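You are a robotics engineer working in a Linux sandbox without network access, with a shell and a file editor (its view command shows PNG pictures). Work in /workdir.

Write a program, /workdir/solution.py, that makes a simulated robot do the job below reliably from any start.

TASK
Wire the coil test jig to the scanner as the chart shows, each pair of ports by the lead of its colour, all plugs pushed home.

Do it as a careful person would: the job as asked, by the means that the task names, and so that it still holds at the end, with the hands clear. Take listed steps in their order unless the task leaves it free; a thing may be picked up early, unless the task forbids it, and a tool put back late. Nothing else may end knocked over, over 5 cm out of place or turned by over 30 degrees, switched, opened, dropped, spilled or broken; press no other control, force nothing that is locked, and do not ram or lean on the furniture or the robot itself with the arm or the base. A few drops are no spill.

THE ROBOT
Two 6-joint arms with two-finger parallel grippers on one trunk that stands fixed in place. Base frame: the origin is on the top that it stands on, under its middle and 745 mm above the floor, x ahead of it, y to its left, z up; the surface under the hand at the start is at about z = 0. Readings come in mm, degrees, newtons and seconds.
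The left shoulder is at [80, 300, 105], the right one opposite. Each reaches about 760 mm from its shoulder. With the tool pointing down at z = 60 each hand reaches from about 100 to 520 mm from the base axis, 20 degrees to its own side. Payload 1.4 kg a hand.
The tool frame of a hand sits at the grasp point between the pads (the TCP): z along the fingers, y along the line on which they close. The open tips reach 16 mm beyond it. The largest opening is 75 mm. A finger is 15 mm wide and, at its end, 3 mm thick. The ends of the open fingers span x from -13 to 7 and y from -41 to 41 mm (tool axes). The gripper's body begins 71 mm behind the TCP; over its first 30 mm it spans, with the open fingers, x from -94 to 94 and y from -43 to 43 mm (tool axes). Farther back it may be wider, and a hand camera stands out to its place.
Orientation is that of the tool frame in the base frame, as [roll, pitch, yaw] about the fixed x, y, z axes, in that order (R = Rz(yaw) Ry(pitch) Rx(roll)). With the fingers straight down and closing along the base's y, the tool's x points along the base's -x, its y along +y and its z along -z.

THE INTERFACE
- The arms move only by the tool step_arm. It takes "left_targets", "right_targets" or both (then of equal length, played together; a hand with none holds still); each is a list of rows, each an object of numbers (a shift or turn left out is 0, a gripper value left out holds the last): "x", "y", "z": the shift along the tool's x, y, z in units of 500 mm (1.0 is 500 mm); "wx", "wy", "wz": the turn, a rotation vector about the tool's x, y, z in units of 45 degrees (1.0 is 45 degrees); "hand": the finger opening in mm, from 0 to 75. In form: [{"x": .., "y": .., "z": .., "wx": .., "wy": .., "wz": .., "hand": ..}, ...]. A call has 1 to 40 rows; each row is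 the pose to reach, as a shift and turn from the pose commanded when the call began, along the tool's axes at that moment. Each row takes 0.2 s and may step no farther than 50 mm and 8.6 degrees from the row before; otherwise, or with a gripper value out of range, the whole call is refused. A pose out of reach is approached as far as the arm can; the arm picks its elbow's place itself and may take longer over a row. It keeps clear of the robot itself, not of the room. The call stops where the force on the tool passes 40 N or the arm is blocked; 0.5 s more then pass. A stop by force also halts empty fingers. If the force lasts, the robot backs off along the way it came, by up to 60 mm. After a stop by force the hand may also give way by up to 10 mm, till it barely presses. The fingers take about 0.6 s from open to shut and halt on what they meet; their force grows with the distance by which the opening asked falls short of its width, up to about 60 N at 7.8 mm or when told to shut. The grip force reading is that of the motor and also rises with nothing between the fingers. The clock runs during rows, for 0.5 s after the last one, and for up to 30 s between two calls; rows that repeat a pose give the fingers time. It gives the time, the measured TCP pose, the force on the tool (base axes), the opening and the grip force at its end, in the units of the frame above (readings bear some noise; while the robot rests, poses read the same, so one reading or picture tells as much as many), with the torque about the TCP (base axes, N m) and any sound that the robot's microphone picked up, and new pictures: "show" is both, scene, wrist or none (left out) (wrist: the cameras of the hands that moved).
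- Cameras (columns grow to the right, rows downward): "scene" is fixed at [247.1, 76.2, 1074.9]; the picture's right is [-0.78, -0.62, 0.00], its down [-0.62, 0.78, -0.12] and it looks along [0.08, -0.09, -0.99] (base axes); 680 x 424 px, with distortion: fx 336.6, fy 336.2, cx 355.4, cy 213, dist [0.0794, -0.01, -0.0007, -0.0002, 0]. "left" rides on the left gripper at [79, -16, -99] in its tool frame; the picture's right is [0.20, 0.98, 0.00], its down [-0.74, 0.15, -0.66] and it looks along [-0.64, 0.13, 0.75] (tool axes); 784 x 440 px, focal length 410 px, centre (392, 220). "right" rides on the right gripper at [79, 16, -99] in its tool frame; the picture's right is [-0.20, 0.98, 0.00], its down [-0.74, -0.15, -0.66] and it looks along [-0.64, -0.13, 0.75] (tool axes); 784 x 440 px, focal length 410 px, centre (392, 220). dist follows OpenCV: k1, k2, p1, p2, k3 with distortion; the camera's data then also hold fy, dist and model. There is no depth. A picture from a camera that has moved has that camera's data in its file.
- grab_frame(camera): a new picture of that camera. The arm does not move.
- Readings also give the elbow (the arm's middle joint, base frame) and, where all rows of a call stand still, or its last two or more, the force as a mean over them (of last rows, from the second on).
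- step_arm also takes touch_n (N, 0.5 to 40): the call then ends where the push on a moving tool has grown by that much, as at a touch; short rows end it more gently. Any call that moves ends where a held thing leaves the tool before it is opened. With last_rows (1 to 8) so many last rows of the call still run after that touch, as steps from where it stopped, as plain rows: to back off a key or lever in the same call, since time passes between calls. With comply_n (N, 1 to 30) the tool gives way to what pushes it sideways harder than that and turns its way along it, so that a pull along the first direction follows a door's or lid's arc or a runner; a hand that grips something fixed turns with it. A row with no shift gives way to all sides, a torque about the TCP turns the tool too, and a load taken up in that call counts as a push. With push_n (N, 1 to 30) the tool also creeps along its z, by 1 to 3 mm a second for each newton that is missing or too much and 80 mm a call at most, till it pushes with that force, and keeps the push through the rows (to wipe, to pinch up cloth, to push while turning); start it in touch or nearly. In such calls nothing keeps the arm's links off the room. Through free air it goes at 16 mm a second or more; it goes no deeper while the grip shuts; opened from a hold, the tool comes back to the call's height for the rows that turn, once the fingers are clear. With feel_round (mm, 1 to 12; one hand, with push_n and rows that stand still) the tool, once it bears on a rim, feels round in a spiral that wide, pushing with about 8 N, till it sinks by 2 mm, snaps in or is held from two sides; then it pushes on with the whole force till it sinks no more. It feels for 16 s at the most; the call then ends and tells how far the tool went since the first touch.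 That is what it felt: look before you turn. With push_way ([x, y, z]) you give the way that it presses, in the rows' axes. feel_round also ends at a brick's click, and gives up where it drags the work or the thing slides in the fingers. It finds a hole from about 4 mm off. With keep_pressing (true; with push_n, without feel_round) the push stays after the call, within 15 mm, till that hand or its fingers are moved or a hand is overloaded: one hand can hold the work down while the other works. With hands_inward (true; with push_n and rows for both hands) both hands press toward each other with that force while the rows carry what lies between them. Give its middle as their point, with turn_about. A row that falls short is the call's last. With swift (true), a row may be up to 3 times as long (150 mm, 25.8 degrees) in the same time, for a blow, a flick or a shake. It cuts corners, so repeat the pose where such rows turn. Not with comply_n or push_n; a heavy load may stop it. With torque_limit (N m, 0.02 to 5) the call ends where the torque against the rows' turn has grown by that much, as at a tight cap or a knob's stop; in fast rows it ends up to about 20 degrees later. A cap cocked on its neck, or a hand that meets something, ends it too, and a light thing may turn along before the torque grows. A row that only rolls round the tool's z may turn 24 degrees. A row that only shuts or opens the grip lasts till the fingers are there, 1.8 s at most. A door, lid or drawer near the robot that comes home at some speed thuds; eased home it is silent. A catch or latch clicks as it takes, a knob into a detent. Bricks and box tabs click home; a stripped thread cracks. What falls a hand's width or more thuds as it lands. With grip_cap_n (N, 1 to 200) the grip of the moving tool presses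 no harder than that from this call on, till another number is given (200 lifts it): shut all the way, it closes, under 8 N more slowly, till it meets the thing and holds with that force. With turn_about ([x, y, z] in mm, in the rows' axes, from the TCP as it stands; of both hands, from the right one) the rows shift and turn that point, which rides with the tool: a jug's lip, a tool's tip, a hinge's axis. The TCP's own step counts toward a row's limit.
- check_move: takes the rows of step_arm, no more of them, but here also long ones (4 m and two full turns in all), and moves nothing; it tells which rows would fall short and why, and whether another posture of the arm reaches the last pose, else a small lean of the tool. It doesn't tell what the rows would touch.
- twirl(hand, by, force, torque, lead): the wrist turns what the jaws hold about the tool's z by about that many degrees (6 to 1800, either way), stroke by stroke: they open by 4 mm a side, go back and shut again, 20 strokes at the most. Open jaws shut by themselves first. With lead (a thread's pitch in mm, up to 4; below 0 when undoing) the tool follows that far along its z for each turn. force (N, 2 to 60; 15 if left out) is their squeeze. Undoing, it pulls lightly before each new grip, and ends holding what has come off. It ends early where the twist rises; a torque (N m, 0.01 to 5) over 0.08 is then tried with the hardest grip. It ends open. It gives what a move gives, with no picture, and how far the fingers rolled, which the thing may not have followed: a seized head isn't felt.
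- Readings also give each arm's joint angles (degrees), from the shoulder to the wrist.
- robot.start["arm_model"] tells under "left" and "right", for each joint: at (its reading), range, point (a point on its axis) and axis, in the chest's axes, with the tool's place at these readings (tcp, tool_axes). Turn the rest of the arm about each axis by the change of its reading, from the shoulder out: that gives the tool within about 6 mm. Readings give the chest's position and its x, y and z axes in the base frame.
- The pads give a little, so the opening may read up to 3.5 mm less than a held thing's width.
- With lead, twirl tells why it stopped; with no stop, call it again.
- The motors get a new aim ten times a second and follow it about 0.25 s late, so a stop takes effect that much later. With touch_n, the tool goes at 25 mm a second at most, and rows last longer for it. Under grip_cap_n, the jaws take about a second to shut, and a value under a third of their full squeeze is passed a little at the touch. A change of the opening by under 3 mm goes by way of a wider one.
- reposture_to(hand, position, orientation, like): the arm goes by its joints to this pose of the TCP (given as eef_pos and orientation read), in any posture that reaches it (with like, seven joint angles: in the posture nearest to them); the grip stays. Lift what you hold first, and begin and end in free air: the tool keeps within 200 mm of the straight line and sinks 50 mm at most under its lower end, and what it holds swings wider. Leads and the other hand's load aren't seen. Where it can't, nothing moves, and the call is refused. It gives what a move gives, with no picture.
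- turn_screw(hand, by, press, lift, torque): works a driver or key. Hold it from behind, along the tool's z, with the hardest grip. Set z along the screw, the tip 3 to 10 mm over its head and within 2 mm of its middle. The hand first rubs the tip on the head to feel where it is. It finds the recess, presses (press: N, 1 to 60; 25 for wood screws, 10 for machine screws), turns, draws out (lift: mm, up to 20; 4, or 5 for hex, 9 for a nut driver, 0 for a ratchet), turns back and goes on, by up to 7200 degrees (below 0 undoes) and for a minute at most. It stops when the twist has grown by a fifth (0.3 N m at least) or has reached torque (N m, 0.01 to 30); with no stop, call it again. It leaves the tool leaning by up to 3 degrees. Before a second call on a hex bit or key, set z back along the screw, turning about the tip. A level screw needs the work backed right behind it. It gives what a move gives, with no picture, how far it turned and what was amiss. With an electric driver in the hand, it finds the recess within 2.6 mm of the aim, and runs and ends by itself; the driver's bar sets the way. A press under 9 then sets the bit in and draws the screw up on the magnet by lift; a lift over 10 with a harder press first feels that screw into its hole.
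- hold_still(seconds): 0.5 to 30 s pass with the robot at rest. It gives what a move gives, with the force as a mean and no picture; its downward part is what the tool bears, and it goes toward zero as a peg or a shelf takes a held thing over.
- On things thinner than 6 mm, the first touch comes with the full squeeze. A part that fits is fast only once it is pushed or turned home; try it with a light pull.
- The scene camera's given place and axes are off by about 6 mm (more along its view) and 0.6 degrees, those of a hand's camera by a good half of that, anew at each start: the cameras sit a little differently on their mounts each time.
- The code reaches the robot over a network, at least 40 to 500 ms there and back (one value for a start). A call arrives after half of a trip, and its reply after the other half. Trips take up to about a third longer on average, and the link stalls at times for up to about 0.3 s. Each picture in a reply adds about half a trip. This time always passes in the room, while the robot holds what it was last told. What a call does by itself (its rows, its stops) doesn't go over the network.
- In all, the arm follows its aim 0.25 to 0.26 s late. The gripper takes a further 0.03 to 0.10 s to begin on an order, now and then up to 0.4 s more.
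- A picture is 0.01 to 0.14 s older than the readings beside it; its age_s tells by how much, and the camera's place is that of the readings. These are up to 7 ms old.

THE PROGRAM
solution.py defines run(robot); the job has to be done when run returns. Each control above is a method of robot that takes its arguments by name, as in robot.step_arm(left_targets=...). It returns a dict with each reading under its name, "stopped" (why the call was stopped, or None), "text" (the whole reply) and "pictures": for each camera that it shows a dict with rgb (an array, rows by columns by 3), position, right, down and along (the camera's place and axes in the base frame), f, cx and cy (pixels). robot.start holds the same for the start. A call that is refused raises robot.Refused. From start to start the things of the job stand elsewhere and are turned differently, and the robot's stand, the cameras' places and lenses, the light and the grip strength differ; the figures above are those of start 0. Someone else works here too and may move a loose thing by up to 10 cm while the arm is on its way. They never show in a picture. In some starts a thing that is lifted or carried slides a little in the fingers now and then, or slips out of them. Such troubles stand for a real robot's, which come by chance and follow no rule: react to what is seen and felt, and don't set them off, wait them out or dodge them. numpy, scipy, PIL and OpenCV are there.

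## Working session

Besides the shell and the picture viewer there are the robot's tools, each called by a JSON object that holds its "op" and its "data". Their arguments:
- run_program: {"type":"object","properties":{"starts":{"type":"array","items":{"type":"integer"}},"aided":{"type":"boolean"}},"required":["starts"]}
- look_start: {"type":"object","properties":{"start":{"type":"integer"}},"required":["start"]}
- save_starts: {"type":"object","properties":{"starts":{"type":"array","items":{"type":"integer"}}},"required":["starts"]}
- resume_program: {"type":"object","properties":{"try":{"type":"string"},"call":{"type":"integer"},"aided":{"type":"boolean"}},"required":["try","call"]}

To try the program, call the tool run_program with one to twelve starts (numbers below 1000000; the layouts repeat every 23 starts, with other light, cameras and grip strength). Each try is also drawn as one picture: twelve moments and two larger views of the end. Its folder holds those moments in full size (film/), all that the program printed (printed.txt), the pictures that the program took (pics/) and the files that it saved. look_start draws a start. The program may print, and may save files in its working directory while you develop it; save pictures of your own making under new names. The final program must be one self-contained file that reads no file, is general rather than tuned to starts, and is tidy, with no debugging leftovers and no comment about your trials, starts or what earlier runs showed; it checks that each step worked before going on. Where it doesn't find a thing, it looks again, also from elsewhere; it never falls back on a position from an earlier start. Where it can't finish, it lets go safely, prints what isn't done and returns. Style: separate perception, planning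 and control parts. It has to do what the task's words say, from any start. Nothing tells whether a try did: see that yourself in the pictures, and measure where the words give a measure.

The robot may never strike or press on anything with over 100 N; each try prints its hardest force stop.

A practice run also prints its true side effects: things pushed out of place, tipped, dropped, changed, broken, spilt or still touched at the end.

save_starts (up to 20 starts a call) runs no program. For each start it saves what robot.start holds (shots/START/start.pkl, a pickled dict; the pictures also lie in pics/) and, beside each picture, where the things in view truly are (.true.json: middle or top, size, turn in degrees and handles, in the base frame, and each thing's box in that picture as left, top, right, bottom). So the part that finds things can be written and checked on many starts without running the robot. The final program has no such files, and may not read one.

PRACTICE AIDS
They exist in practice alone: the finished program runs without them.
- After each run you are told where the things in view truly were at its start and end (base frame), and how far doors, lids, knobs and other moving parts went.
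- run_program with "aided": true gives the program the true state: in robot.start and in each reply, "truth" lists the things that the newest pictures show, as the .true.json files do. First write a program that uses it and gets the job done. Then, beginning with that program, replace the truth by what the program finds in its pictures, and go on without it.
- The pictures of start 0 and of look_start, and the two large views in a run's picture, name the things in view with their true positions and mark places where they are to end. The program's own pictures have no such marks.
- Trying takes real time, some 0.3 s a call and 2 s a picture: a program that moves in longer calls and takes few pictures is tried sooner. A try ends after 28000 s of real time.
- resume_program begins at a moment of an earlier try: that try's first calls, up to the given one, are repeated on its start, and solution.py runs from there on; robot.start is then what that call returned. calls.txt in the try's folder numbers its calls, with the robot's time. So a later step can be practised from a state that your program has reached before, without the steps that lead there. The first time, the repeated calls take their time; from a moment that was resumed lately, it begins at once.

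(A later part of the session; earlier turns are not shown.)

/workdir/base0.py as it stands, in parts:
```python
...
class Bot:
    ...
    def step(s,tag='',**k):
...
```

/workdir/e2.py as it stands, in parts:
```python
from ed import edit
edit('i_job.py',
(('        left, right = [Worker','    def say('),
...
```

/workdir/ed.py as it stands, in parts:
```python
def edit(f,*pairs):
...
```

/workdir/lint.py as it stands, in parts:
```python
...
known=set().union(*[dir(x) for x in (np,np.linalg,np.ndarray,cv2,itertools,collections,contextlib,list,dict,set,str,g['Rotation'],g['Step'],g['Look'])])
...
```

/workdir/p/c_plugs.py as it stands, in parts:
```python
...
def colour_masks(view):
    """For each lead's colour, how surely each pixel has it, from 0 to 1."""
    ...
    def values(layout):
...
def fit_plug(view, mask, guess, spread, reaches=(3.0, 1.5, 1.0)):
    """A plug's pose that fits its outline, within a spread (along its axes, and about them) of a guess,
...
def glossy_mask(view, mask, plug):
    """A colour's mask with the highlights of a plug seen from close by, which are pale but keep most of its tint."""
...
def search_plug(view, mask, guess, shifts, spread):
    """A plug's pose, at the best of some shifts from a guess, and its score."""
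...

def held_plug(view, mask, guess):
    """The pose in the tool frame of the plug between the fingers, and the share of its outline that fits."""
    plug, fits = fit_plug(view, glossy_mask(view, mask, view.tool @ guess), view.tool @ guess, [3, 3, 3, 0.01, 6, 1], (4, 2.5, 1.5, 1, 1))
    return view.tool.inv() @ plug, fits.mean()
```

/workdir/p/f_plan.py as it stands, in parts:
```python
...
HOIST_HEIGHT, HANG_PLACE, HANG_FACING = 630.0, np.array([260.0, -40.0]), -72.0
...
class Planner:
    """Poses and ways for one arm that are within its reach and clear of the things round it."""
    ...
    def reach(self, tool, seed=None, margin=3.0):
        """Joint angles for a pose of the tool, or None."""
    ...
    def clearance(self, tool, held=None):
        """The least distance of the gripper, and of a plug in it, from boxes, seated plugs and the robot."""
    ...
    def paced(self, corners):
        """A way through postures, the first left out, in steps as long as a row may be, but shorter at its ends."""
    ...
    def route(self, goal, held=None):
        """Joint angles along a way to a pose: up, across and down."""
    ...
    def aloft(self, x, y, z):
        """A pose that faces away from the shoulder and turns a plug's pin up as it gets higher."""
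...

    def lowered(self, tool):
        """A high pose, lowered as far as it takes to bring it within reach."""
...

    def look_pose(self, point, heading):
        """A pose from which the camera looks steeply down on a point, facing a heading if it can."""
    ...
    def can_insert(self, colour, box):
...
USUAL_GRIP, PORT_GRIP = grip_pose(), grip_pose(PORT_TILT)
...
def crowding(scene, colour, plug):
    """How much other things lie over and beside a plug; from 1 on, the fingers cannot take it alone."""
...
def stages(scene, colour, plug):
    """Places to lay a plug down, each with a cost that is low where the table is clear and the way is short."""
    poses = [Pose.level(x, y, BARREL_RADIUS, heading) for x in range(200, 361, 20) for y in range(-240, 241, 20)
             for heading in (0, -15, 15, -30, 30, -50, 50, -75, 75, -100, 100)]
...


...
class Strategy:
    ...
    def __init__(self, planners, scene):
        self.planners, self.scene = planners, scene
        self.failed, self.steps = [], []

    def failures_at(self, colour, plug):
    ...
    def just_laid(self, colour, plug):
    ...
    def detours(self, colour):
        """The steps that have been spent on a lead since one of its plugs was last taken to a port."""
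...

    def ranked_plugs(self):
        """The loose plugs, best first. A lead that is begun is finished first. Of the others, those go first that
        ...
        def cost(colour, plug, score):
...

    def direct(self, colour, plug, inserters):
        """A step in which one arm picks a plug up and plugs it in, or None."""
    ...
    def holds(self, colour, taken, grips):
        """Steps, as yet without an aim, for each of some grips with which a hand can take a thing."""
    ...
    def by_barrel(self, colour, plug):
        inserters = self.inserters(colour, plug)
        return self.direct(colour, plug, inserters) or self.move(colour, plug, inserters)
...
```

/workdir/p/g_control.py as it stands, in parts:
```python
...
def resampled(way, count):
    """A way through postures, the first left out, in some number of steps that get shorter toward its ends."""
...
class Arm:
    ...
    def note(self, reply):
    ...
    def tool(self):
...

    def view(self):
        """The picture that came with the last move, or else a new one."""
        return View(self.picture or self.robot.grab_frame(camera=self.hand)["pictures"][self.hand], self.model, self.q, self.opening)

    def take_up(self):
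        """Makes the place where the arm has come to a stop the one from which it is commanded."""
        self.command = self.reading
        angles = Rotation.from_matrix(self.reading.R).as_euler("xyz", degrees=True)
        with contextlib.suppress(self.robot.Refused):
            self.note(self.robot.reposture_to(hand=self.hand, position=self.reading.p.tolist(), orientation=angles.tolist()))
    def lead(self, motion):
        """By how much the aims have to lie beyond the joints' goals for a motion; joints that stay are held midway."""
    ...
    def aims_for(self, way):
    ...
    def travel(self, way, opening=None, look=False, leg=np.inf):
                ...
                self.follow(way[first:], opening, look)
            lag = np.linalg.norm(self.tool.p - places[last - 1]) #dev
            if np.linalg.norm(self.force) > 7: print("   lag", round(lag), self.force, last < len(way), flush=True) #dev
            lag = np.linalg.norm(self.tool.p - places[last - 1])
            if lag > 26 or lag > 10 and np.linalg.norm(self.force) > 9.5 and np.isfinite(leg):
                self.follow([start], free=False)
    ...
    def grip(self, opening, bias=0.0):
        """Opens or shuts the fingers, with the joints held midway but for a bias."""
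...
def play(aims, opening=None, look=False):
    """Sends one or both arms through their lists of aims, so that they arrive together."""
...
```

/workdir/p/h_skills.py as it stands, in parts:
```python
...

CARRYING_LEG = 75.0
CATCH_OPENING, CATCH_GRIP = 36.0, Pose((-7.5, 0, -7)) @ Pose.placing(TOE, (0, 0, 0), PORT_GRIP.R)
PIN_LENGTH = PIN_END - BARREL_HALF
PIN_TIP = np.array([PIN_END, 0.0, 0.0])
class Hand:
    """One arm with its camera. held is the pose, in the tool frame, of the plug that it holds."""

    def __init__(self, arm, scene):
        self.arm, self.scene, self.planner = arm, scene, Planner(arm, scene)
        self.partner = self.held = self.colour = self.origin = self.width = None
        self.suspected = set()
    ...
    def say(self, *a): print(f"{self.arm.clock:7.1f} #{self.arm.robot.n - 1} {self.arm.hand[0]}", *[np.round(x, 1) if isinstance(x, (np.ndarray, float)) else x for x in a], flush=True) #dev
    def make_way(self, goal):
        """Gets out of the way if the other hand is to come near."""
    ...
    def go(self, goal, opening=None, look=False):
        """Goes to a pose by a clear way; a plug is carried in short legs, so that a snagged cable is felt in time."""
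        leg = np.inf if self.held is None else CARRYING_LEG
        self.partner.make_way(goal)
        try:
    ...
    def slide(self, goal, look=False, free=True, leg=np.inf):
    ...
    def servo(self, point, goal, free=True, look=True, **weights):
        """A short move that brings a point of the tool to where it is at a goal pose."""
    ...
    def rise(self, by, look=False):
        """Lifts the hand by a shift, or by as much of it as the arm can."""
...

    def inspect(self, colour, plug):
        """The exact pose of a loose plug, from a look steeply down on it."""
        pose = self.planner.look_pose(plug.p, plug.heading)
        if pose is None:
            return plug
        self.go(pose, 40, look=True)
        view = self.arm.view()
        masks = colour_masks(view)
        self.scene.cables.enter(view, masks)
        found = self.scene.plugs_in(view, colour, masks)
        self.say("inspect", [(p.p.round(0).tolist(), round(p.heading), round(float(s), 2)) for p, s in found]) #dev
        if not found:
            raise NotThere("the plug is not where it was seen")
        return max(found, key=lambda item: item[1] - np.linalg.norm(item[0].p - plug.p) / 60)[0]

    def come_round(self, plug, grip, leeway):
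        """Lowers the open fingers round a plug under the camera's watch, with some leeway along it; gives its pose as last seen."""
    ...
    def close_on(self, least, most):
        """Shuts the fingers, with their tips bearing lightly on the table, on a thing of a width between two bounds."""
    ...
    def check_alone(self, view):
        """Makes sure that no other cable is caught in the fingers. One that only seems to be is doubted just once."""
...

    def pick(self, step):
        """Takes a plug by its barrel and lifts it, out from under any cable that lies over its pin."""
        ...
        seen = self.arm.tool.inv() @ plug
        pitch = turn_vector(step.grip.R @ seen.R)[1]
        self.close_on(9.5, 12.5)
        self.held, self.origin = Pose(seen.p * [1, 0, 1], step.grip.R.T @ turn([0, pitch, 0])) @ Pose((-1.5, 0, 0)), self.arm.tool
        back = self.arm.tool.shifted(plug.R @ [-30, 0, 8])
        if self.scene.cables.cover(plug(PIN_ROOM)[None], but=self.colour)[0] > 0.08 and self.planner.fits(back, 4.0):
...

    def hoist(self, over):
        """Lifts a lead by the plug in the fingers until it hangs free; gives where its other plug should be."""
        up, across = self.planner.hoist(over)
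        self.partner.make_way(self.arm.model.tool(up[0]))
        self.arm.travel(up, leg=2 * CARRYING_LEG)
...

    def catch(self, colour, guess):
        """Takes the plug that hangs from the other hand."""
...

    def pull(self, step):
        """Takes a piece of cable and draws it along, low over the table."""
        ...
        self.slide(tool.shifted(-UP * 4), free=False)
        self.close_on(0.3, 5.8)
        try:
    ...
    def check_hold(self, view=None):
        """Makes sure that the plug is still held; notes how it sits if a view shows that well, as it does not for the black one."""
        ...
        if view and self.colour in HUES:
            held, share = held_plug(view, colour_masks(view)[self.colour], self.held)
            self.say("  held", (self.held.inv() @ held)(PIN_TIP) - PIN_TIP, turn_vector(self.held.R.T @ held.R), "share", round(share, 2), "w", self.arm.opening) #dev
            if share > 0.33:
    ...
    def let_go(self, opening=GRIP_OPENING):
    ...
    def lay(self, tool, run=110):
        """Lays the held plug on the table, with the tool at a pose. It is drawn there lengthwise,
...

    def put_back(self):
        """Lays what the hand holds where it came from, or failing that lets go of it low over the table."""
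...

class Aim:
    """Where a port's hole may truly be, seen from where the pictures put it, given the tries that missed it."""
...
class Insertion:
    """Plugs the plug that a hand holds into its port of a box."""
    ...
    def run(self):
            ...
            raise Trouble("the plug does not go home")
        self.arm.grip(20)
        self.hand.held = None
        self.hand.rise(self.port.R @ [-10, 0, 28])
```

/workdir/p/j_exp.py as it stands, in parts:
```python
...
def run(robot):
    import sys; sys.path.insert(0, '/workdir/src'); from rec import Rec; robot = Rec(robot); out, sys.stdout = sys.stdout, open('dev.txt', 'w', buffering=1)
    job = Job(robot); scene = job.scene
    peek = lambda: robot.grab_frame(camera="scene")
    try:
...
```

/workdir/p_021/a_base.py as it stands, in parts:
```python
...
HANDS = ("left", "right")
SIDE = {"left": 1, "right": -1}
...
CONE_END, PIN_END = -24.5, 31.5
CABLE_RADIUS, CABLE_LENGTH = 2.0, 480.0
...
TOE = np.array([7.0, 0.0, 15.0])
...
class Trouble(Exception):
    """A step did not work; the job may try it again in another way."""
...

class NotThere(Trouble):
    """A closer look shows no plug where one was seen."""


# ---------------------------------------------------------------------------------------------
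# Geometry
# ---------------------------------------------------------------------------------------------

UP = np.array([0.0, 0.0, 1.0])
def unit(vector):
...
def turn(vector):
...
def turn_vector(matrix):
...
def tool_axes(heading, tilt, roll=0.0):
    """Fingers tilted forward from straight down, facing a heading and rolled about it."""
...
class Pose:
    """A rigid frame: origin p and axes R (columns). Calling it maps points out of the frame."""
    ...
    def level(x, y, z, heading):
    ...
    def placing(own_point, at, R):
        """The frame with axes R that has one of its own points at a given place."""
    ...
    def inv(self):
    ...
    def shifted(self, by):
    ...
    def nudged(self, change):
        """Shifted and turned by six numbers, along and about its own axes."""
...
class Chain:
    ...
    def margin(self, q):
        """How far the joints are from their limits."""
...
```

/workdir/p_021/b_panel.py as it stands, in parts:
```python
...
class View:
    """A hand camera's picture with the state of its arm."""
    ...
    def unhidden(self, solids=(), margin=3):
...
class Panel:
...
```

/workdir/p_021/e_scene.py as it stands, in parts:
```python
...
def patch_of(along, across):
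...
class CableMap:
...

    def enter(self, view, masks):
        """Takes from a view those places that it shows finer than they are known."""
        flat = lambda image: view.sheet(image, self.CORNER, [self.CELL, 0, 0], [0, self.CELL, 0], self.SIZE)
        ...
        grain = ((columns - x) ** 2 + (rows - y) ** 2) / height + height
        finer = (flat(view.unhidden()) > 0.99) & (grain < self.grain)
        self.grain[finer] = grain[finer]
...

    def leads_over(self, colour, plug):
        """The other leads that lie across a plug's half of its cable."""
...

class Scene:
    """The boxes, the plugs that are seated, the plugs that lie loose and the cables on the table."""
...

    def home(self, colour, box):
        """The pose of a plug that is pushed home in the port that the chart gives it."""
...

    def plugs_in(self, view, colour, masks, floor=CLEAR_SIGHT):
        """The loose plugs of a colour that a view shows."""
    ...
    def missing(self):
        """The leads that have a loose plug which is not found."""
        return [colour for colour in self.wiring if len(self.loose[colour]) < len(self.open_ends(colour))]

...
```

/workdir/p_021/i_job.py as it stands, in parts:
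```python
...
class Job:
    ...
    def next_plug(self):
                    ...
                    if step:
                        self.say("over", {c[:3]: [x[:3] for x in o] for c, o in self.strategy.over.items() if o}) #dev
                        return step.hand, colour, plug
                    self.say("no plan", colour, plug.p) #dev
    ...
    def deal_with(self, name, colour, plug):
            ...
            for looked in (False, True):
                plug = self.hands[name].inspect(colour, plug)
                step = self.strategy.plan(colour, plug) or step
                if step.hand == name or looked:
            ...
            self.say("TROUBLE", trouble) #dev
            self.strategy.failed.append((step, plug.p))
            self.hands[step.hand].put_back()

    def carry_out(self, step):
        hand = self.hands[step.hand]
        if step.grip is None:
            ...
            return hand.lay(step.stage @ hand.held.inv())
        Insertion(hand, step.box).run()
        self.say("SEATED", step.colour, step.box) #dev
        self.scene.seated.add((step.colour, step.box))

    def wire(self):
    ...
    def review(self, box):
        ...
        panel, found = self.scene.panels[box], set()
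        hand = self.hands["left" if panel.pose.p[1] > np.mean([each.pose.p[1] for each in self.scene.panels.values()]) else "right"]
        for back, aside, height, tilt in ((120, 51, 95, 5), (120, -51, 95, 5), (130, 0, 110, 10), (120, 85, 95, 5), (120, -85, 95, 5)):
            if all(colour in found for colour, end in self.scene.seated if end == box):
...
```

```bash
cd /workdir; cp -r p p_023; mv p/j_exp.py old_j_exp.py; cat > e1.py <<'EOF'
from ed import edit
edit('a_base.py',
('''class NotThere(Trouble):
    """A closer look shows no plug where one was seen."""
''','''class NotThere(Trouble):
    """A closer look shows no plug where one was seen."""


class NotCaught(Trouble):
    """The plug at the lower end of a hanging lead could not be taken."""
'''))
edit('c_plugs.py',
(('def held_plug(',None),'''def held_plug(view, mask, guess):
    """The pose in the tool frame of the plug between the fingers, and the share of its outline that fits."""
    plug, fits = fit_plug(view, glossy_mask(view, mask, view.tool @ guess), view.tool @ guess, [3, 3, 3, 0.01, 6, 1], (4, 2.5, 1.5, 1, 1))
    return view.tool.inv() @ plug, fits.mean()
'''))
edit('e_scene.py',
('''    def enter(self, view, masks):
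        """Takes from a view those places that it shows finer than they are known."""''','''    def enter(self, view, masks, seen):
        """Takes from the seen part of a view those places that it shows finer than they are known."""'''),
('flat(view.unhidden()) > 0.99','flat(seen) > 0.99'),
(('    def leads_over(','class Scene:'),'\n'),
('''    def home(self, colour, box):''','''    def box_beside(self, hand):
        return max(self.panels, key=lambda box: SIDE[hand] * self.panels[box].pose.p[1])

    def home(self, colour, box):'''),
('''    def plugs_in(self''','''    def enter(self, view):
        """Notes the cables that a view shows; gives its colour masks."""
        masks = colour_masks(view)
        self.cables.enter(view, masks, view.unhidden([panel.corners() for panel in self.panels.values()]))
        return masks

    def plugs_in(self'''),
('''            masks = colour_masks(view)
            self.cables.enter(view, masks)
''','''            masks = self.enter(view)
'''),
('''        """The leads that have a loose plug which is not found."""
        return [colour for colour in self.wiring if len(self.loose[colour]) < len(self.open_ends(colour))]''',
'''        """The unfinished leads of which no loose plug is found."""
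        return [colour for colour in self.wiring if self.open_ends(colour) and not self.loose[colour]]'''),
)
edit('f_plan.py',
(('    def hoist(self, over):','    def lowered('),'''    def hoist(self, over, held):
        """Joint angles along a way up above a point, and on from there to where a lead is hung for the other hand."""
        side = SIDE[self.arm.hand]
        foot = np.array([np.clip(over[0], 230, 350), side * np.clip(side * over[1], -60, 260)])
        top = np.array([min(foot[0], 300), side * min(side * foot[1], 220)])
        heights = (200, 300, 400, 480, 560, HOIST_HEIGHT)
        poses = [self.aloft(*place, z) for place, z in zip(np.linspace(foot, top, len(heights)), heights)]
        poses += [self.aloft(*place, HOIST_HEIGHT) for place in np.linspace(top, HANG_PLACE * [1, side], 4)[1:]]
        corners = [self.reach(pose, margin=1.5) for pose in poses]
        if any(q is None for q in corners):
            raise Trouble("the lead cannot be hoisted")
        return self.route(poses[0], held) + self.paced(corners[:len(heights)]), self.paced(corners[len(heights) - 1:])

'''),
('for y in range(-240, 241, 20)','for y in range(-300, 301, 20)'),
('''        self.failed, self.steps = [], []
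''','''        self.failed, self.steps, self.uncaught = [], [], []
'''),
(('    def ranked_plugs(self):','    def direct('),'''    def cost(self, colour, plug, score):
        """How far back in the queue a plug is. A lead that is begun is finished first. Of the others, those go first
        that are easy to take, and those that lie near the boxes, lest the finished ones cover them."""
        begun = len(self.scene.open_ends(colour)) == 1 or any(step.colour == colour for step in self.steps[-1:])
        crowd = crowding(self.scene, colour, plug)
        effort = 0.6 * min(crowd, 1) + 0.9 * (crowd > 1) + 0.8 * (not self.direct(colour, plug, self.inserters(colour)))
        setbacks = sum(step.colour == colour for step, _ in self.failed) / 3 + len(self.failures_at(colour, plug)) / 2
        setbacks += max(len(self.detours(colour)) - 3, 0)
        urgency = plug.p[0] / 120 + 0.4 * (colour == "black") + 4 * begun + 3 * self.just_laid(colour, plug)
        return effort + setbacks - urgency - 4 * min(score, 0.72)

    def ranked_plugs(self):
        """The loose plugs, best first."""
        plugs = [(colour, plug, score) for colour, found in self.scene.loose.items() for plug, score in found]
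        return [item[:2] for item in sorted(plugs, key=lambda item: self.cost(*item))]

    def hands_for(self, plug):
        return sorted(HANDS, key=lambda hand: SIDE[hand] * (plug.heading - plug.p[1] / 4))

    def two_handed(self, colour):
        """Whether both plugs of a lead are to be held at once, so that it neither trails nor twists."""
        return len(self.scene.open_ends(colour)) == 2 and self.uncaught.count(colour) < 2

    def inserters(self, colour):
        """Which hand may put a plug of a lead into which box: pairs within reach, but for those that keep failing."""
        if self.two_handed(colour):
            return [(hand, self.scene.box_beside(hand)) for hand in HANDS]
        pairs = [(hand, box) for hand in HANDS for box in self.scene.open_ends(colour) if self.planners[hand].can_insert(colour, box)]
        counts = [sum((step.hand, step.box, step.colour) == (hand, box, colour) for step, _ in self.failed) for hand, box in pairs]
        return [pair for pair, count in zip(pairs, counts) if count <= min(counts) + 1]

'''),
('inserters = self.inserters(colour, plug)','inserters = self.inserters(colour)'),
)
edit('g_control.py',
(('    def view(self):','    def take_up'),'''    def view(self):
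        """The picture that came with the last move, or else a new one."""
        picture, self.picture = self.picture or self.robot.grab_frame(camera=self.hand)["pictures"][self.hand], None
        return View(picture, self.model, self.q, self.opening)

    def wait(self, seconds):
        self.note(self.robot.hold_still(seconds=float(seconds)))

'''),
('''            lag = np.linalg.norm(self.tool.p - places[last - 1]) #dev
            if np.linalg.norm(self.force) > 7: print("   lag", round(lag), self.force, last < len(way), flush=True) #dev
            lag = np.linalg.norm(self.tool.p - places[last - 1])
''','''            lag = np.linalg.norm(self.tool.p - places[last - 1])
            if np.linalg.norm(self.force) > 8 and lag > 8: print("   lag", round(lag), self.force, last < len(way), flush=True) #dev
'''),
)
edit('h_skills.py',
('''CATCH_OPENING, CATCH_GRIP = 36.0, Pose((-7.5, 0, -7)) @ Pose.placing(TOE, (0, 0, 0), PORT_GRIP.R)
''',''),
('''    """One arm with its camera. held is the pose, in the tool frame, of the plug that it holds."""''',
'''    """One arm with its camera. held is the pose, in the tool frame, of the plug that it holds, and gripped
    what that was at first. origin is where the tool took the plug, as long as no other hand has the lead."""'''),
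('self.partner = self.held = self.colour','self.partner = self.held = self.gripped = self.colour'),
('''        """Goes to a pose by a clear way; a plug is carried in short legs, so that a snagged cable is felt in time."""
        leg = np.inf if self.held is None else CARRYING_LEG
''','''        """Goes to a pose by a clear way; a trailing lead is drawn in short legs, so that a snag is felt in time."""
        leg = CARRYING_LEG if self.held and self.origin else np.inf
'''),
(('    def inspect(','    def come_round'),'''    def inspect(self, colour, plug):
        """The exact poses of a loose plug and of any other of its colour, with their scores, from a look steeply down on it."""
        pose = self.planner.look_pose(plug.p, plug.heading)
        if pose is None:
            return [(plug, CLEAR_SIGHT)]
        self.go(pose, 40, look=True)
        view = self.arm.view()
        found = self.scene.plugs_in(view, colour, self.scene.enter(view))
        self.say("inspect", [(p.p.round(0).tolist(), round(p.heading), round(float(s), 2)) for p, s in found]) #dev
        if not found:
            raise NotThere("the plug is not where it was seen")
        return found

'''),
('''    def pick(self, step):''','''    def note_grip(self, seen, grip, creep):
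        """Notes how a plug sits that was seen at a pose in the tool frame: the fingers centre it, and it creeps back a little."""
        pitch = turn_vector(grip.R @ seen.R)[1]
        self.held = self.gripped = Pose(seen.p * [1, 0, 1], grip.R.T @ turn([0, pitch, 0])) @ Pose((-creep, 0, 0))

    def pick(self, step):'''),
('''        pitch = turn_vector(step.grip.R @ seen.R)[1]
        self.close_on(9.5, 12.5)
        self.held, self.origin = Pose(seen.p * [1, 0, 1], step.grip.R.T @ turn([0, pitch, 0])) @ Pose((-1.5, 0, 0)), self.arm.tool
''','''        self.close_on(*BARREL_WIDTHS)
        self.note_grip(seen, step.grip, 1.5)
        self.origin = self.arm.tool
'''),
('CARRYING_LEG = 75.0\n','CARRYING_LEG = 75.0\nBARREL_WIDTHS, CABLE_WIDTHS = (9.5, 12.5), (0.3, 5.8)\n'),
('self.close_on(0.3, 5.8)','self.close_on(*CABLE_WIDTHS)'),
('up, across = self.planner.hoist(over)\n        self.partner.make_way(self.arm.model.tool(up[0]))','up, across = self.planner.hoist(over, self.held)\n        self.partner.make_way(self.arm.tool)'),
(('    def catch(self','    def pull('),''),
('''            held, share = held_plug(view, colour_masks(view)[self.colour], self.held)
''','''            mask = colour_masks(view)[self.colour]
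            held, share = max((held_plug(view, mask, guess) for guess in (self.held, self.gripped)), key=lambda fit: fit[1])
'''),
(('    def put_back(self):','class Aim:'),'''    def resting_places(self):
        """Poses of the tool at which the held plug may be laid down: where it came from, and clear places near by."""
        plug = self.arm.tool @ self.held
        poses, costs = stages(self.scene, self.colour, plug)
        order = np.argsort(costs + [max(np.linalg.norm(pose.p[:2] - plug.p[:2]) - 90, 0) / 15 for pose in poses])
        clear = (poses[k] @ USUAL_GRIP for k in order[:300] if self.planner.fits(poses[k] @ USUAL_GRIP, 12.0))
        return [self.origin] * bool(self.origin) + list(itertools.islice(clear, 2))

    def put_back(self):
        """Lays down what the hand holds, or failing that lets go of it as low over the table as it can."""
        for place in self.resting_places() if self.held else ():
            if self.held:
                with contextlib.suppress(Trouble):
                    self.arm.wait(0.5)
                    self.check_hold()
                    self.lay(place, 0)
        if self.held:
            lows = (self.arm.tool.shifted(UP * (height - self.arm.tool(TOE)[2])) for height in (8, 25, 45))
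            with contextlib.suppress(Trouble):
                self.slide(next((low for low in lows if self.planner.clearance(low, self.held) > 4), self.arm.tool), free=False)
            self.let_go(30)


def go_together(goals):
    """Brings both hands to their poses at the same pace, as they must go when a lead hangs between them."""
    ways = {hand.arm: [hand.arm.q] + hand.planner.route(goal, hand.held) for hand, goal in goals.items()}
    count = int(1.5 * max(map(len, ways.values())))
    play({arm: arm.aims_for(resampled(way, count)) for arm, way in ways.items()}, look=True)


class Catch:
    """Takes with one hand the plug that hangs from the other one, about at a guessed pose."""

    OPENING, GRIP = 36.0, Pose.placing(TOE, (-7.5, 0, -7), PORT_GRIP.R)

    def __init__(self, hand, guess):
        self.hand, self.arm, self.guess = hand, hand.arm, guess
        hand.colour, hand.origin = hand.partner.colour, None

    def look(self):
        view = self.arm.view()
        return view, colour_masks(view)[self.hand.colour]

    def await_rest(self):
        """Watches the plug from the side until it has stopped swinging; gives its pose and the line of sight to it."""
        side = SIDE[self.arm.hand]
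        self.hand.go(Pose(self.guess.p * [1, 1, 0] + [0, 110 * side, 200], tool_axes(-75 * side, 43)), 0)
        shifts, swing = patch_of(range(-100, 61, 3), range(-60, 61, 2)) @ self.guess.R.T, 0.0
        for _ in range(6):
            plugs = []
            for pause in (1.0 + min(swing / 3, 8), 0.5, 1.0):
                self.arm.wait(pause)
                view, mask = self.look()
                plug, score = search_plug(view, mask, self.guess, shifts, [4, 4, 10, 0.01, 1, 8])
                self.hand.say("hanging", self.guess.inv()(plug.p), turn_vector(self.guess.R.T @ plug.R), "score", round(float(score), 2)) #dev
                plugs += [plug] * (score > 0.45).item()
            if not plugs:
                raise Trouble("no plug is seen to hang from the lead")
            ray = unit(plugs[-1].p - view.camera.p)
            swing = max(np.linalg.norm(np.cross(a.p - b.p, ray)) for a in plugs for b in plugs) if len(plugs) == 3 else 20.0
            if swing < 3:
                break
        return plugs[-1], ray

    def come_round(self, plug, ray):
        """Finds the plug from above, on the line of sight from the side, and brings the open fingers round it; gives its pose."""
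        self.hand.go(plug @ Pose((-25, 0, 50)) @ self.GRIP, self.OPENING, look=True)
        shifts = np.array([ray * depth + plug.R[:, 1] * across for depth in range(-40, 41, 2) for across in range(-20, 21, 2)])
        before = plug #dev
        plug, score = search_plug(*self.look(), plug, shifts, [1, 4, 4, 0.01, 5, 3])
        self.hand.say("from above", before.inv()(plug.p), turn_vector(self.guess.R.T @ plug.R), "score", round(float(score), 2)) #dev
        for tries, gap in enumerate((24, 9, 0, 0, 0, 0, 0, 0) if score > 0.4 else ()):
            self.hand.servo(TOE, plug @ Pose((0, 0, gap)) @ self.GRIP)
            seen, fits = fit_plug(*self.look(), plug, [0.3, 4, 4, 0.01, 0.2, 0.2], (4, 2.5, 1.5, 1))
            self.hand.say("catch", plug.inv()(seen.p), "share", round(fits.mean(), 2), "miss", seen.inv()(self.arm.tool(TOE)) - self.GRIP(TOE)) #dev
            if fits.mean() > 0.3:
                plug = seen
                if np.all(np.abs(plug.inv()(self.arm.tool(TOE)) - self.GRIP(TOE)) < np.array([2.5, 6, 2]) + 0.3 * max(tries - 3, 0)):
                    return plug
        raise Trouble("the fingers do not get round the hanging plug")

    def attempt(self):
        plug = self.come_round(*self.await_rest())
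        seen = self.arm.tool.inv() @ plug
        self.arm.grip(0)
        self.hand.say("gripped", self.arm.opening) #dev
        self.hand.width = self.arm.opening
        if not BARREL_WIDTHS[0] < self.hand.width < BARREL_WIDTHS[1]:
            self.arm.grip(self.OPENING)
            raise Trouble("the fingers did not close on the hanging plug")
        self.hand.note_grip(seen, self.GRIP, 1.0)

    def run(self):
        """Ends with the plug held, or else raises Trouble with the hand out of the way."""
        for _ in range(3):
            try:
                return self.attempt()
            except Trouble as trouble:
                self.hand.say("TROUBLE catch:", trouble) #dev
                self.hand.rise(self.guess.R[:, 2] * 50)
                self.hand.partner.arm.wait(0.5)
                self.hand.partner.check_hold()
        self.hand.make_way(self.arm.tool)
        raise NotCaught("the hanging plug could not be caught")


'''),
)
edit('i_job.py',
('''                        self.say("over", {c[:3]: [x[:3] for x in o] for c, o in self.strategy.over.items() if o}) #dev
''',''),
('''                plug = self.hands[name].inspect(colour, plug)
''','''                found = self.hands[name].inspect(colour, plug)
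                plug = min(found, key=lambda item: self.strategy.cost(colour, *item) + np.linalg.norm(item[0].p - plug.p) / 150)[0]
'''),
('''            self.strategy.failed.append((step, plug.p))
            self.hands[step.hand].put_back()
''','''            self.strategy.failed.append((step, plug.p))
            self.strategy.uncaught += [colour] * isinstance(trouble, NotCaught)
            for hand in self.hands.values():
                hand.put_back()
'''),
('''        Insertion(hand, step.box).run()
        self.say("SEATED", step.colour, step.box) #dev
        self.scene.seated.add((step.colour, step.box))
''','''        if not self.strategy.two_handed(step.colour):
            return self.plug_in(hand, step.box)
        Catch(hand.partner, hand.hoist(step.taken([-110, 0, 0]))).run()
        self.spread_lead(hand, step.box)
        for each in (hand, hand.partner):
            self.plug_in(each, self.scene.box_beside(each.arm.hand))

    def spread_lead(self, first, box):
        """Brings a lead that both hands hold down before the boxes, one plug above its port of a box, and finds the boxes again."""
        side, first.origin = SIDE[first.arm.hand], None
        first.go(first.planner.aloft(260, 230 * side, 330))
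        y = self.scene.home(first.colour, box).p[1]
        go_together({hand: Pose((320, y - side * aside, 190), tool_axes(0, 32)) for hand, aside in ((first, 0), (first.partner, 300))})
        for name, hand in self.hands.items():
            view = hand.arm.view()
            hand.check_hold()
            hand.check_alone(view)
            panel = self.scene.panels[self.scene.box_beside(name)]; before = panel.pose #dev
            self.scene.panels[self.scene.box_beside(name)].locate(view, widely=True)
            hand.say("spread", panel.pose is not before, before.inv()(panel.pose.p)) #dev

    def plug_in(self, hand, box):
        Insertion(hand, box).run()
        self.say("SEATED", hand.colour, box) #dev
'''),
('''        hand = self.hands["left" if panel.pose.p[1] > np.mean([each.pose.p[1] for each in self.scene.panels.values()]) else "right"]
''','''        hand = next(hand for name, hand in self.hands.items() if self.scene.box_beside(name) == box)
'''),
('''    job = Job(robot)
''','''    job, seen = Job(robot), {}
'''),
)
edit('h_skills.py',
('''        self.arm.grip(20)
        self.hand.held = None
''','''        self.hand.scene.seated.add((self.hand.colour, self.box))
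        self.hand.held = None
        self.arm.grip(20)
'''))
EOF
python e1.py && python build.py dev LIMIT=1300 && python lint.py
cat > x2.py <<'EOF'
from evo import *
from i_job import *
import types,time
V,M,P=survey(0); sc=Scene(); sc.panels=P
pl={h:Planner(types.SimpleNamespace(hand=h,model=M[h]),sc) for h in HANDS}
for h in HANDS:
    s=SIDE[h]; p=pl[h]; o=pl[HANDS[h=='left']]
    for x,y,hd in ((390,0,-90),(400,200,-100),(380,330,-90),(200,80,-70),(300,250,-90),(150,100,-60),(330,-100,0),(360,100,30),(170,200,-100)):
        plug=Pose.level(x,s*y,40,s*hd); p.arm.q=p.reach(plug@USUAL_GRIP)
        if p.arm.q is None: print('no',x,y); continue
        try: a,b=p.hoist(plug([-110,0,0]),USUAL_GRIP.inv())
        except Trouble as t: print(h,x,y,t); continue
        print(h,x,y,len(a),len(b),a[-1].round(),min(p.clearance(p.arm.model.tool(q)) for q in a).round())
    p.arm.q=b[-1]; t=p.arm.model.tool(b[-1])@USUAL_GRIP.inv(); place=t([CONE_END,0,0])-UP*(CABLE_LENGTH-CONE_END); print(place)
    w=p.route(plug@USUAL_GRIP,USUAL_GRIP.inv()); print('back',len(w))
    g=Pose(place, turn(UP * HANG_FACING * s) @ turn([0, 90, 0]))
    bad=0;ms=[]
    for d in itertools.product((-60,0,20),(-25,25),(-25,25),(0,),(-8,8),(-12,12)):
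        for off in ((0,0,0),(-25,0,50)):
            q=o.reach(g.nudged(np.array(d,float))@Pose(off)@Catch.GRIP,margin=1.5)
            if q is None: bad+=1; print('   bad',d,off)
            else: ms.append(o.arm.model.chain.margin(q))
    print('bad',bad,'margin',min(ms))
    o.arm.q=o.reach(g@Catch.GRIP); print(o.arm.q.round())
    w=p.route(p.aloft(260,230*s,330)); p.arm.q=w[-1]
    for y in (-95,-30,100,372):
        ws=[[k.arm.q]+k.route(Pose((320,s*y-300*s*i,190),tool_axes(0,32))) for i,k in enumerate((p,o))]; n=int(1.5*max(map(len,ws)))
        print(y,n,[int(np.linalg.norm(p.arm.model.tool(a).p-o.arm.model.tool(b).p)) for a,b in zip(*[resampled(w,n) for w in ws])])
EOF
OMP_NUM_THREADS=1 python x2.py
```

```text
2138 lines
unknown attrs {'grab_frame', 'hold_still', 'reposture_to', 'step_arm', 'Refused'}
unused ['GLIMPSE']
left 390 0 25 6 [ 38. -24.  84.  -8.  90.   0.] 6.0
left 400 200 32 9 [ 19. -32.  86.  -1.  90.   0.] 6.0
no 380 330
left 200 80 23 8 [ 34. -38.  86.   5.  90.   0.] 20.0
left 300 250 31 9 [ 19. -32.  86.  -1.  90.   0.] 64.0
left 150 100 22 8 [ 32. -39.  86.   6.  90.   0.] -15.0
left 330 -100 27 1 [ 64.  -7.  74. -14.  90.   0.] 81.0
left 360 100 29 4 [ 51. -20.  83. -10.  90.   0.] 58.0
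left 170 200 31 9 [ 25. -40.  85.   8.  90.   1.] 6.0
[264.08 -46.93 113.03]
back 23
   bad (-60, -25, -25, 0, -8, -12) (-25, 0, 50)
   bad (-60, -25, -25, 0, 8, -12) (-25, 0, 50)
   bad (-60, -25, 25, 0, -8, -12) (-25, 0, 50)
   bad (-60, -25, 25, 0, 8, -12) (-25, 0, 50)
   bad (-60, 25, -25, 0, -8, -12) (-25, 0, 50)
   bad (-60, 25, -25, 0, 8, -12) (-25, 0, 50)
   bad (-60, 25, 25, 0, -8, -12) (0, 0, 0)
   bad (-60, 25, 25, 0, -8, -12) (-25, 0, 50)
   bad (-60, 25, 25, 0, 8, -12) (-25, 0, 50)
   bad (0, -25, 25, 0, -8, -12) (-25, 0, 50)
   bad (0, -25, 25, 0, 8, -12) (-25, 0, 50)
   bad (0, 25, 25, 0, -8, -12) (-25, 0, 50)
   bad (0, 25, 25, 0, 8, -12) (-25, 0, 50)
bad 13 margin 2.236762692114908
[ 21.   5. 120.  53.  43.  94.]Traceback (most recent call last):
  File "/workdir/x2.py", line 27, in <module>
    ws=[[k.arm.q]+k.route(Pose((320,s*y-300*s*i,190),tool_axes(0,32))) for i,k in enumerate((p,o))]; n=int(1.5*max(map(len,ws)))
                  ~~~~~~~^^^^^^^^^^^^^^^^^^^^^^^^^^^^^^^^^^^^^^^^^^^^^
  File "/workdir/p/f_plan.py", line 117, in route
    raise Trouble("a pose is out of reach")
a_base.Trouble: a pose is out of reach
```

```bash
cd /workdir; cat > x3.py <<'EOF'
from evo import *
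from i_job import *
import types,time
V,M,P=survey(0); sc=Scene(); sc.panels=P
pl={h:Planner(types.SimpleNamespace(hand=h,model=M[h]),sc) for h in HANDS}
p=pl['left']; print(p.arm.model.chain.limits.T)
for x,z,t in ((320,190,32),(320,190,38),(320,190,45),(320,170,32),(300,190,35),(320,220,50),(300,180,38)):
    print(x,z,t)
    for y in (-110,-95,-30,100,372,400):
        T=Pose((x,y,z),tool_axes(0,t)); q=p.reach(T,margin=-20); print('   ',y,None if q is None else (q.round(),p.reach(T,margin=1.5) is not None))
g=Pose((264,47,113), turn(UP * 72) @ turn([0, 90, 0]))
for d in itertools.product((-90,-60,0,20),(-25,25),(-25,25),(0,),(-5,5),(0,)):
    for off in ((0,0,0),(-25,0,50)):
        T=g.nudged(np.array(d,float))@Pose(off)@Catch.GRIP
        if p.reach(T,margin=1.5) is None: print('bad',d,off,p.reach(T,margin=-30))
EOF
OMP_NUM_THREADS=1 python x3.py
```

```text
[[-148.  -88.    2.  -88.    2. -118.]
 [ 173.  118.  175.   88.  178.  118.]]
320 190 32
    -110 None
    -95 None
    -30 (array([ 57.,  26.,  60.,  76., 117.,  54.]), True)
    100 (array([ 43.,   0.,  92.,  64., 112.,  40.]), True)
    372 (array([-18., -16., 106.,  60.,  80., -16.]), True)
    400 (array([-24., -13., 104.,  61.,  77., -22.]), True)
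320 190 38
    -110 (array([ 64.,  51.,  19.,  92., 124.,  60.]), False)
    -95 (array([ 63.,  41.,  37.,  83., 124.,  59.]), True)
    -30 (array([ 59.,  22.,  68.,  70., 122.,  55.]), True)
    100 (array([ 46.,  -4.,  98.,  58., 117.,  40.]), True)
    372 (array([-19., -21., 112.,  54.,  78., -16.]), True)
    400 (array([-26., -18., 110.,  55.,  73., -22.]), True)
320 190 45
    -110 (array([ 66.,  40.,  41.,  78., 131.,  60.]), True)
    -95 (array([ 65.,  35.,  50.,  73., 131.,  59.]), True)
    -30 (array([ 61.,  18.,  75.,  62., 129.,  54.]), True)
    100 (array([ 49.,  -8., 104.,  51., 123.,  40.]), True)
    372 (array([-21., -27., 118.,  47.,  74., -16.]), True)
    400 (array([-28., -24., 116.,  48.,  69., -22.]), True)
320 170 32
    -110 None
    -95 (array([ 61.,  44.,  36.,  84., 118.,  59.]), True)
    -30 (array([ 57.,  24.,  67.,  71., 117.,  54.]), True)
    100 (array([ 43.,  -1.,  97.,  60., 112.,  40.]), True)
    372 (array([-18., -17., 111.,  56.,  80., -16.]), True)
    400 (array([-24., -14., 109.,  56.,  77., -22.]), True)
300 190 35
    -110 None
    -95 (array([ 65.,  41.,  36.,  87., 122.,  62.]), False)
    -30 (array([ 61.,  22.,  67.,  73., 121.,  57.]), True)
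    100 (array([ 47.,  -4.,  97.,  63., 115.,  43.]), True)
    372 (array([-20., -22., 111.,  59.,  78., -18.]), True)
    400 (array([-27., -19., 109.,  60.,  74., -24.]), True)
320 220 50
    -110 (array([ 68.,  42.,  34.,  81., 136.,  60.]), True)
    -95 (array([ 67.,  35.,  45.,  76., 136.,  59.]), True)
    -30 (array([ 63.,  17.,  72.,  64., 134.,  54.]), True)
    100 (array([ 51., -10., 101.,  53., 127.,  40.]), True)
    372 (array([-23., -29., 115.,  48.,  72., -16.]), True)
    400 (array([-30., -26., 113.,  48.,  66., -22.]), True)
300 180 38
    -110 (array([ 66.,  43.,  37.,  84., 125.,  63.]), True)
    -95 (array([ 66.,  37.,  47.,  79., 125.,  62.]), True)
    -30 (array([ 62.,  19.,  73.,  68., 123.,  58.]), True)
    100 (array([ 49.,  -7., 102.,  58., 118.,  43.]), True)
    372 (array([-21., -25., 116.,  54.,  76., -18.]), True)
    400 (array([-29., -22., 114.,  55.,  72., -24.]), True)
bad (-90, -25, 25, 0, -5, 0) (-25, 0, 50) [ 9.33 11.36 82.57 94.93 47.48 78.88]
bad (-90, -25, 25, 0, 5, 0) (-25, 0, 50) [ 5.68 13.6  88.81 94.51 38.63 70.34]
bad (-90, 25, 25, 0, -5, 0) (-25, 0, 50) [ 7.55  0.98 93.87 95.65 47.78 76.42]
bad (-90, 25, 25, 0, 5, 0) (-25, 0, 50) [  3.23   3.8  100.12  95.93  39.42  66.52]
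bad (-60, -25, 25, 0, -5, 0) (-25, 0, 50) [ 9.33 10.57 90.33 87.99 47.48 78.88]
bad (-60, -25, 25, 0, 5, 0) (-25, 0, 50) [ 5.68 13.8  95.38 87.78 38.63 70.34]
bad (-60, 25, 25, 0, -5, 0) (-25, 0, 50) [  7.55   0.31 101.35  88.86  47.78  76.42]
bad (-60, 25, 25, 0, 5, 0) (-25, 0, 50) [  3.23   4.16 106.56  89.16  39.42  66.52]
```

```bash
cd /workdir; cat > e2.py <<'EOF'
from ed import edit
edit('i_job.py',
('''        y = self.scene.home(first.colour, box).p[1]
        go_together({hand: Pose((320, y - side * aside, 190), tool_axes(0, 32)) for hand, aside in ((first, 0), (first.partner, 300))})
''','''        across = max(side * self.scene.home(first.colour, box).p[1], -50)
        go_together({hand: Pose((305, side * (across - aside), 180), tool_axes(0, 35)) for hand, aside in ((first, 0), (first.partner, 300))})
'''))
edit('h_skills.py',
('''    def await_rest(self):''','''    def grip_on(self, plug, offset=(0, 0, 0)):
        """The tool's pose for a plug; of its lean, the fingers take out the part across them as they close."""
        pitch = turn_vector(self.guess.R.T @ plug.R)[1]
        return Pose(plug.p, self.guess.R @ turn([0, pitch, 0])) @ Pose(offset) @ self.GRIP

    def await_rest(self):'''),
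('self.hand.go(plug @ Pose((-25, 0, 50)) @ self.GRIP, self.OPENING, look=True)','self.hand.go(self.hand.planner.lowered(self.grip_on(plug, (-25, 0, 50))), self.OPENING, look=True)'),
('self.hand.servo(TOE, plug @ Pose((0, 0, gap)) @ self.GRIP)','self.hand.servo(TOE, self.grip_on(plug, (0, 0, gap)))'),
)
EOF
python e2.py; python build.py dev LIMIT=1300; sed -i 's/Pose((320,s\*y-300\*s\*i,190),tool_axes(0,32))/Pose((305,s*y-300*s*i,180),tool_axes(0,35))/; s/for y in (-95,-30,100,372)/for y in (-50,100,372)/; s/(-8,8),(-12,12)/(-8,8),(0,)/' x2.py; OMP_NUM_THREADS=1 python x2.py | grep -v "^left\|^right"
```

```text
2143 lines
no 380 330
[264.08 -46.93 113.03]
back 23
   bad (-60, -25, 25, 0, -8, 0) (-25, 0, 50)
   bad (-60, -25, 25, 0, 8, 0) (-25, 0, 50)
   bad (-60, 25, 25, 0, -8, 0) (-25, 0, 50)
   bad (-60, 25, 25, 0, 8, 0) (-25, 0, 50)
bad 4 margin 5.9531261606335875
[ 21.   5. 120.  53.  43.  94.]
-50 27 [351, 351, 350, 350, 349, 349, 349, 345, 341, 335, 327, 318, 308, 301, 295, 290, 286, 285, 286, 289, 296, 298, 299, 299, 299, 299, 300]
100 25 [351, 351, 350, 349, 348, 347, 346, 342, 335, 328, 319, 310, 302, 295, 289, 286, 285, 288, 295, 298, 299, 299, 299, 299, 300]
372 25 [351, 351, 350, 349, 348, 346, 343, 339, 334, 330, 325, 321, 317, 313, 310, 308, 307, 305, 301, 299, 299, 299, 299, 300, 300]
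no 380 330
[264.08  46.93 113.03]
back 23
   bad (-60, -25, 25, 0, -8, 0) (-25, 0, 50)
   bad (-60, -25, 25, 0, 8, 0) (-25, 0, 50)
   bad (-60, 25, 25, 0, -8, 0) (-25, 0, 50)
   bad (-60, 25, 25, 0, 8, 0) (-25, 0, 50)
bad 4 margin 7.82787298712789
[ 22.   5. 121.  52.  42.  97.]
-50 27 [351, 351, 350, 350, 349, 349, 349, 345, 340, 335, 327, 318, 307, 300, 294, 289, 286, 285, 286, 289, 296, 298, 299, 299, 299, 299, 300]
100 25 [351, 351, 350, 349, 348, 347, 346, 342, 335, 328, 319, 310, 302, 295, 289, 286, 285, 288, 295, 298, 299, 299, 299, 299, 299]
372 25 [351, 351, 350, 349, 348, 346, 343, 339, 334, 330, 325, 321, 317, 313, 310, 308, 307, 305, 301, 299, 299, 299, 299, 300, 300]
```

{"op": "run_program", "data": {"starts": [1,3,12,16], "aided": true}}

```text
start 1: the program ran to its end; ended at 1331 s after 599 calls; force stops 0; side effects: none; picture: runs/024_start1/film.png
truly, at the start (base frame, mm): coil scanner middle [497.0, -210.0, 58.0], turned -90.0 degrees; red lead middle [303.0, -221.0, 4.0]; red plug middle [260.0, -84.0, 6.0], turned 3.0 degrees; red plug middle [289.0, -83.0, 6.0], turned 4.0 degrees; yellow lead middle [368.0, -338.0, 3.0]; yellow plug middle [379.0, -213.0, 6.0], turned 32.0 degrees; yellow plug middle [406.0, -204.0, 6.0], turned -164.0 degrees; blue lead middle [114.0, 68.0, 2.0]; blue plug middle [190.0, -53.0, 6.0], turned -80.0 degrees; blue plug middle [165.0, -66.0, 6.0], turned 22.0 degrees; green lead middle [396.0, 114.0, 2.0]; green plug middle [391.0, -31.0, 6.0], turned 167.0 degrees; green plug middle [364.0, -22.0, 6.0], turned -18.0 degrees; orange lead middle [281.0, 166.0, 3.0]; orange plug middle [275.0, 23.0, 6.0], turned -7.0 degrees; orange plug middle [246.0, 26.0, 6.0], turned -10.0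 degrees
truly, at the end (base frame, mm): coil scanner middle [502.0, -209.0, 58.0], turned -91.0 degrees; red lead middle [325.0, 1.0, 21.0]; red plug middle [427.0, 177.0, 42.0], turned 96.0 degrees; red plug middle [441.0, -139.0, 42.0], turned -91.0 degrees; yellow lead middle [336.0, -25.0, 20.0]; yellow plug middle [439.0, -208.0, 42.0], turned -62.0 degrees; yellow plug middle [427.0, 143.0, 42.0], turned -92.0 degrees; blue lead middle [303.0, 6.0, 26.0]; blue plug middle [427.0, 109.0, 42.0], turned -89.0 degrees; blue plug middle [442.0, -106.0, 42.0], turned 87.0 degrees; green lead middle [396.0, 114.0, 2.0]; green plug middle [391.0, -31.0, 6.0], turned 167.0 degrees; green plug middle [364.0, -22.0, 6.0], turned -18.0 degrees; orange lead middle [303.0, -70.0, 18.0]; orange plug middle [440.0, -174.0, 42.0], turned 90.0 degrees; orange plug middle [426.0, 41.0, 42.0], turned 88.0 degrees
troubles 20
seated 12 seen 12 at 1331.0

start 3: the program ran to its end; ended at 1400 s after 645 calls; force stops 0; side effects: none; picture: runs/024_start3/film.png
truly, at the start (base frame, mm): coil scanner middle [498.0, -160.0, 58.0], turned -90.0 degrees; red lead middle [359.0, -184.0, 4.0]; red plug middle [380.0, -48.0, 6.0], turned 127.0 degrees; red plug middle [407.0, -51.0, 6.0], turned -7.0 degrees; yellow lead middle [294.0, -253.0, 4.0]; yellow plug middle [352.0, -122.0, 6.0], turned -29.0 degrees; yellow plug middle [376.0, -136.0, 6.0], turned -22.0 degrees; blue lead middle [212.0, 135.0, 2.0]; blue plug middle [261.0, 1.0, 6.0], turned -174.0 degrees; blue plug middle [231.0, -7.0, 6.0], turned 11.0 degrees; green lead middle [358.0, 172.0, 2.0]; green plug middle [372.0, 29.0, 6.0], turned -171.0 degrees; green plug middle [344.0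, 29.0, 6.0], turned -1.0 degrees; orange lead middle [223.0, 152.0, 5.0]; orange plug middle [165.0, 26.0, 6.0], turned 145.0 degrees; orange plug middle [147.0, 27.0, 6.0], turned 153.0 degrees
truly, at the end (base frame, mm): coil scanner middle [500.0, -161.0, 58.0], turned -89.0 degrees; red lead middle [331.0, 83.0, 17.0]; red plug middle [435.0, -94.0, 42.0], turned 69.0 degrees; red plug middle [438.0, 223.0, 42.0], turned -92.0 degrees; yellow lead middle [334.0, 7.0, 24.0]; yellow plug middle [438.0, 189.0, 42.0], turned -91.0 degrees; yellow plug middle [438.0, -162.0, 42.0], turned -87.0 degrees; blue lead middle [305.0, 43.0, 22.0]; blue plug middle [438.0, 155.0, 42.0], turned 88.0 degrees; blue plug middle [436.0, -60.0, 42.0], turned 91.0 degrees; green lead middle [332.0, -43.0, 21.0]; green plug middle [436.0, 121.0, 42.0], turned 85.0 degrees; green plug middle [439.0, -230.0, 42.0], turned 91.0 degrees; orange lead middle [199.0, 166.0, 4.0]; orange plug middle [185.0, 24.0, 6.0], turned 176.0 degrees; orange plug middle [166.0, 29.0, 6.0], turned 152.0 degrees
troubles 6
seated 10 seen 11 at 1399.3

start 12: the program ran to its end; ended at 1344 s after 663 calls; force stops 1, the hardest at 40 N; side effects: none; picture: runs/024_start12/film.png
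truly, at the start (base frame, mm): coil scanner middle [497.0, -10.0, 58.0], turned -90.0 degrees; red lead middle [318.0, -20.0, 6.0]; red plug middle [341.0, 119.0, 6.0], turned -8.0 degrees; red plug middle [369.0, 114.0, 6.0], turned -9.0 degrees; yellow lead middle [270.0, -180.0, 4.0]; yellow plug middle [343.0, -56.0, 6.0], turned 148.0 degrees; yellow plug middle [365.0, -72.0, 6.0], turned 147.0 degrees; blue lead middle [168.0, 299.0, 2.0]; blue plug middle [242.0, 176.0, 6.0], turned -82.0 degrees; blue plug middle [216.0, 164.0, 6.0], turned 21.0 degrees; green lead middle [378.0, 383.0, 2.0]; green plug middle [392.0, 240.0, 6.0], turned -173.0 degrees; green plug middle [364.0, 240.0, 6.0], turned -3.0 degrees; orange lead middle [267.0, 397.0, 2.0]; orange plug middle [278.0, 254.0, 6.0], turned -164.0 degrees; orange plug middle [249.0, 255.0, 6.0], turned -5.0 degrees
truly, at the end (base frame, mm): coil scanner middle [406.0, -75.0, 58.0], turned -69.0 degrees; red lead middle [327.0, 160.0, 23.0]; red plug middle [407.0, 373.0, 42.0], turned -87.0 degrees; red plug middle [323.0, -34.0, 42.0], turned 109.0 degrees; yellow lead middle [331.0, 116.0, 29.0]; yellow plug middle [410.0, 339.0, 42.0], turned -86.0 degrees; yellow plug middle [347.0, -97.0, 42.0], turned 108.0 degrees; blue lead middle [162.0, 306.0, 2.0]; blue plug middle [246.0, 183.0, 6.0], turned 22.0 degrees; blue plug middle [225.0, 188.0, 6.0], turned 38.0 degrees; green lead middle [336.0, 50.0, 27.0]; green plug middle [371.0, -161.0, 42.0], turned 111.0 degrees; green plug middle [414.0, 271.0, 42.0], turned 92.0 degrees; orange lead middle [270.0, 95.0, 31.0]; orange plug middle [417.0, 238.0, 42.0], turned 92.0 degrees; orange plug middle [334.0, -66.0, 42.0], turned 111.0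 degrees
troubles 8
seated 11 seen 12 at 1344.1

start 16: the program ran to its end; ended at 1315 s after 637 calls; force stops 0; side effects: none; picture: runs/024_start16/film.png
truly, at the start (base frame, mm): coil scanner middle [497.0, -110.0, 58.0], turned -90.0 degrees; red lead middle [234.0, -104.0, 2.0]; red plug middle [280.0, 32.0, 6.0], turned 145.0 degrees; red plug middle [305.0, 20.0, 6.0], turned -19.0 degrees; yellow lead middle [404.0, -305.0, 2.0]; yellow plug middle [390.0, -163.0, 6.0], turned 15.0 degrees; yellow plug middle [418.0, -162.0, 6.0], turned 177.0 degrees; blue lead middle [224.0, 176.0, 2.0]; blue plug middle [202.0, 34.0, 6.0], turned -46.0 degrees; blue plug middle [178.0, 49.0, 6.0], turned -35.0 degrees; green lead middle [380.0, 233.0, 2.0]; green plug middle [395.0, 90.0, 6.0], turned -170.0 degrees; green plug middle [367.0, 89.0, 6.0], turned -3.0 degrees; orange lead middle [259.0, 370.0, 2.0]; orange plug middle [284.0, 229.0, 6.0], turned -176.0 degrees; orange plug middle [256.0, 227.0, 6.0], turned 0.0 degrees
truly, at the end (base frame, mm): coil scanner middle [501.0, -110.0, 58.0], turned -90.0 degrees; red lead middle [328.0, 105.0, 23.0]; red plug middle [440.0, 277.0, 42.0], turned -87.0 degrees; red plug middle [438.0, -43.0, 42.0], turned -90.0 degrees; yellow lead middle [349.0, 55.0, 20.0]; yellow plug middle [442.0, 243.0, 42.0], turned 93.0 degrees; yellow plug middle [439.0, -111.0, 42.0], turned -88.0 degrees; blue lead middle [326.0, 104.0, 25.0]; blue plug middle [443.0, 209.0, 42.0], turned 91.0 degrees; blue plug middle [438.0, -9.0, 42.0], turned 90.0 degrees; green lead middle [337.0, 0.0, 19.0]; green plug middle [445.0, 175.0, 42.0], turned 91.0 degrees; green plug middle [439.0, -179.0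, 42.0], turned 91.0 degrees; orange lead middle [313.0, 45.0, 28.0]; orange plug middle [447.0, 141.0, 42.0], turned -100.0 degrees; orange plug middle [438.0, -77.0, 42.0], turned 88.0 degrees
troubles 0
seated 14 seen 14 at 1314.5
```

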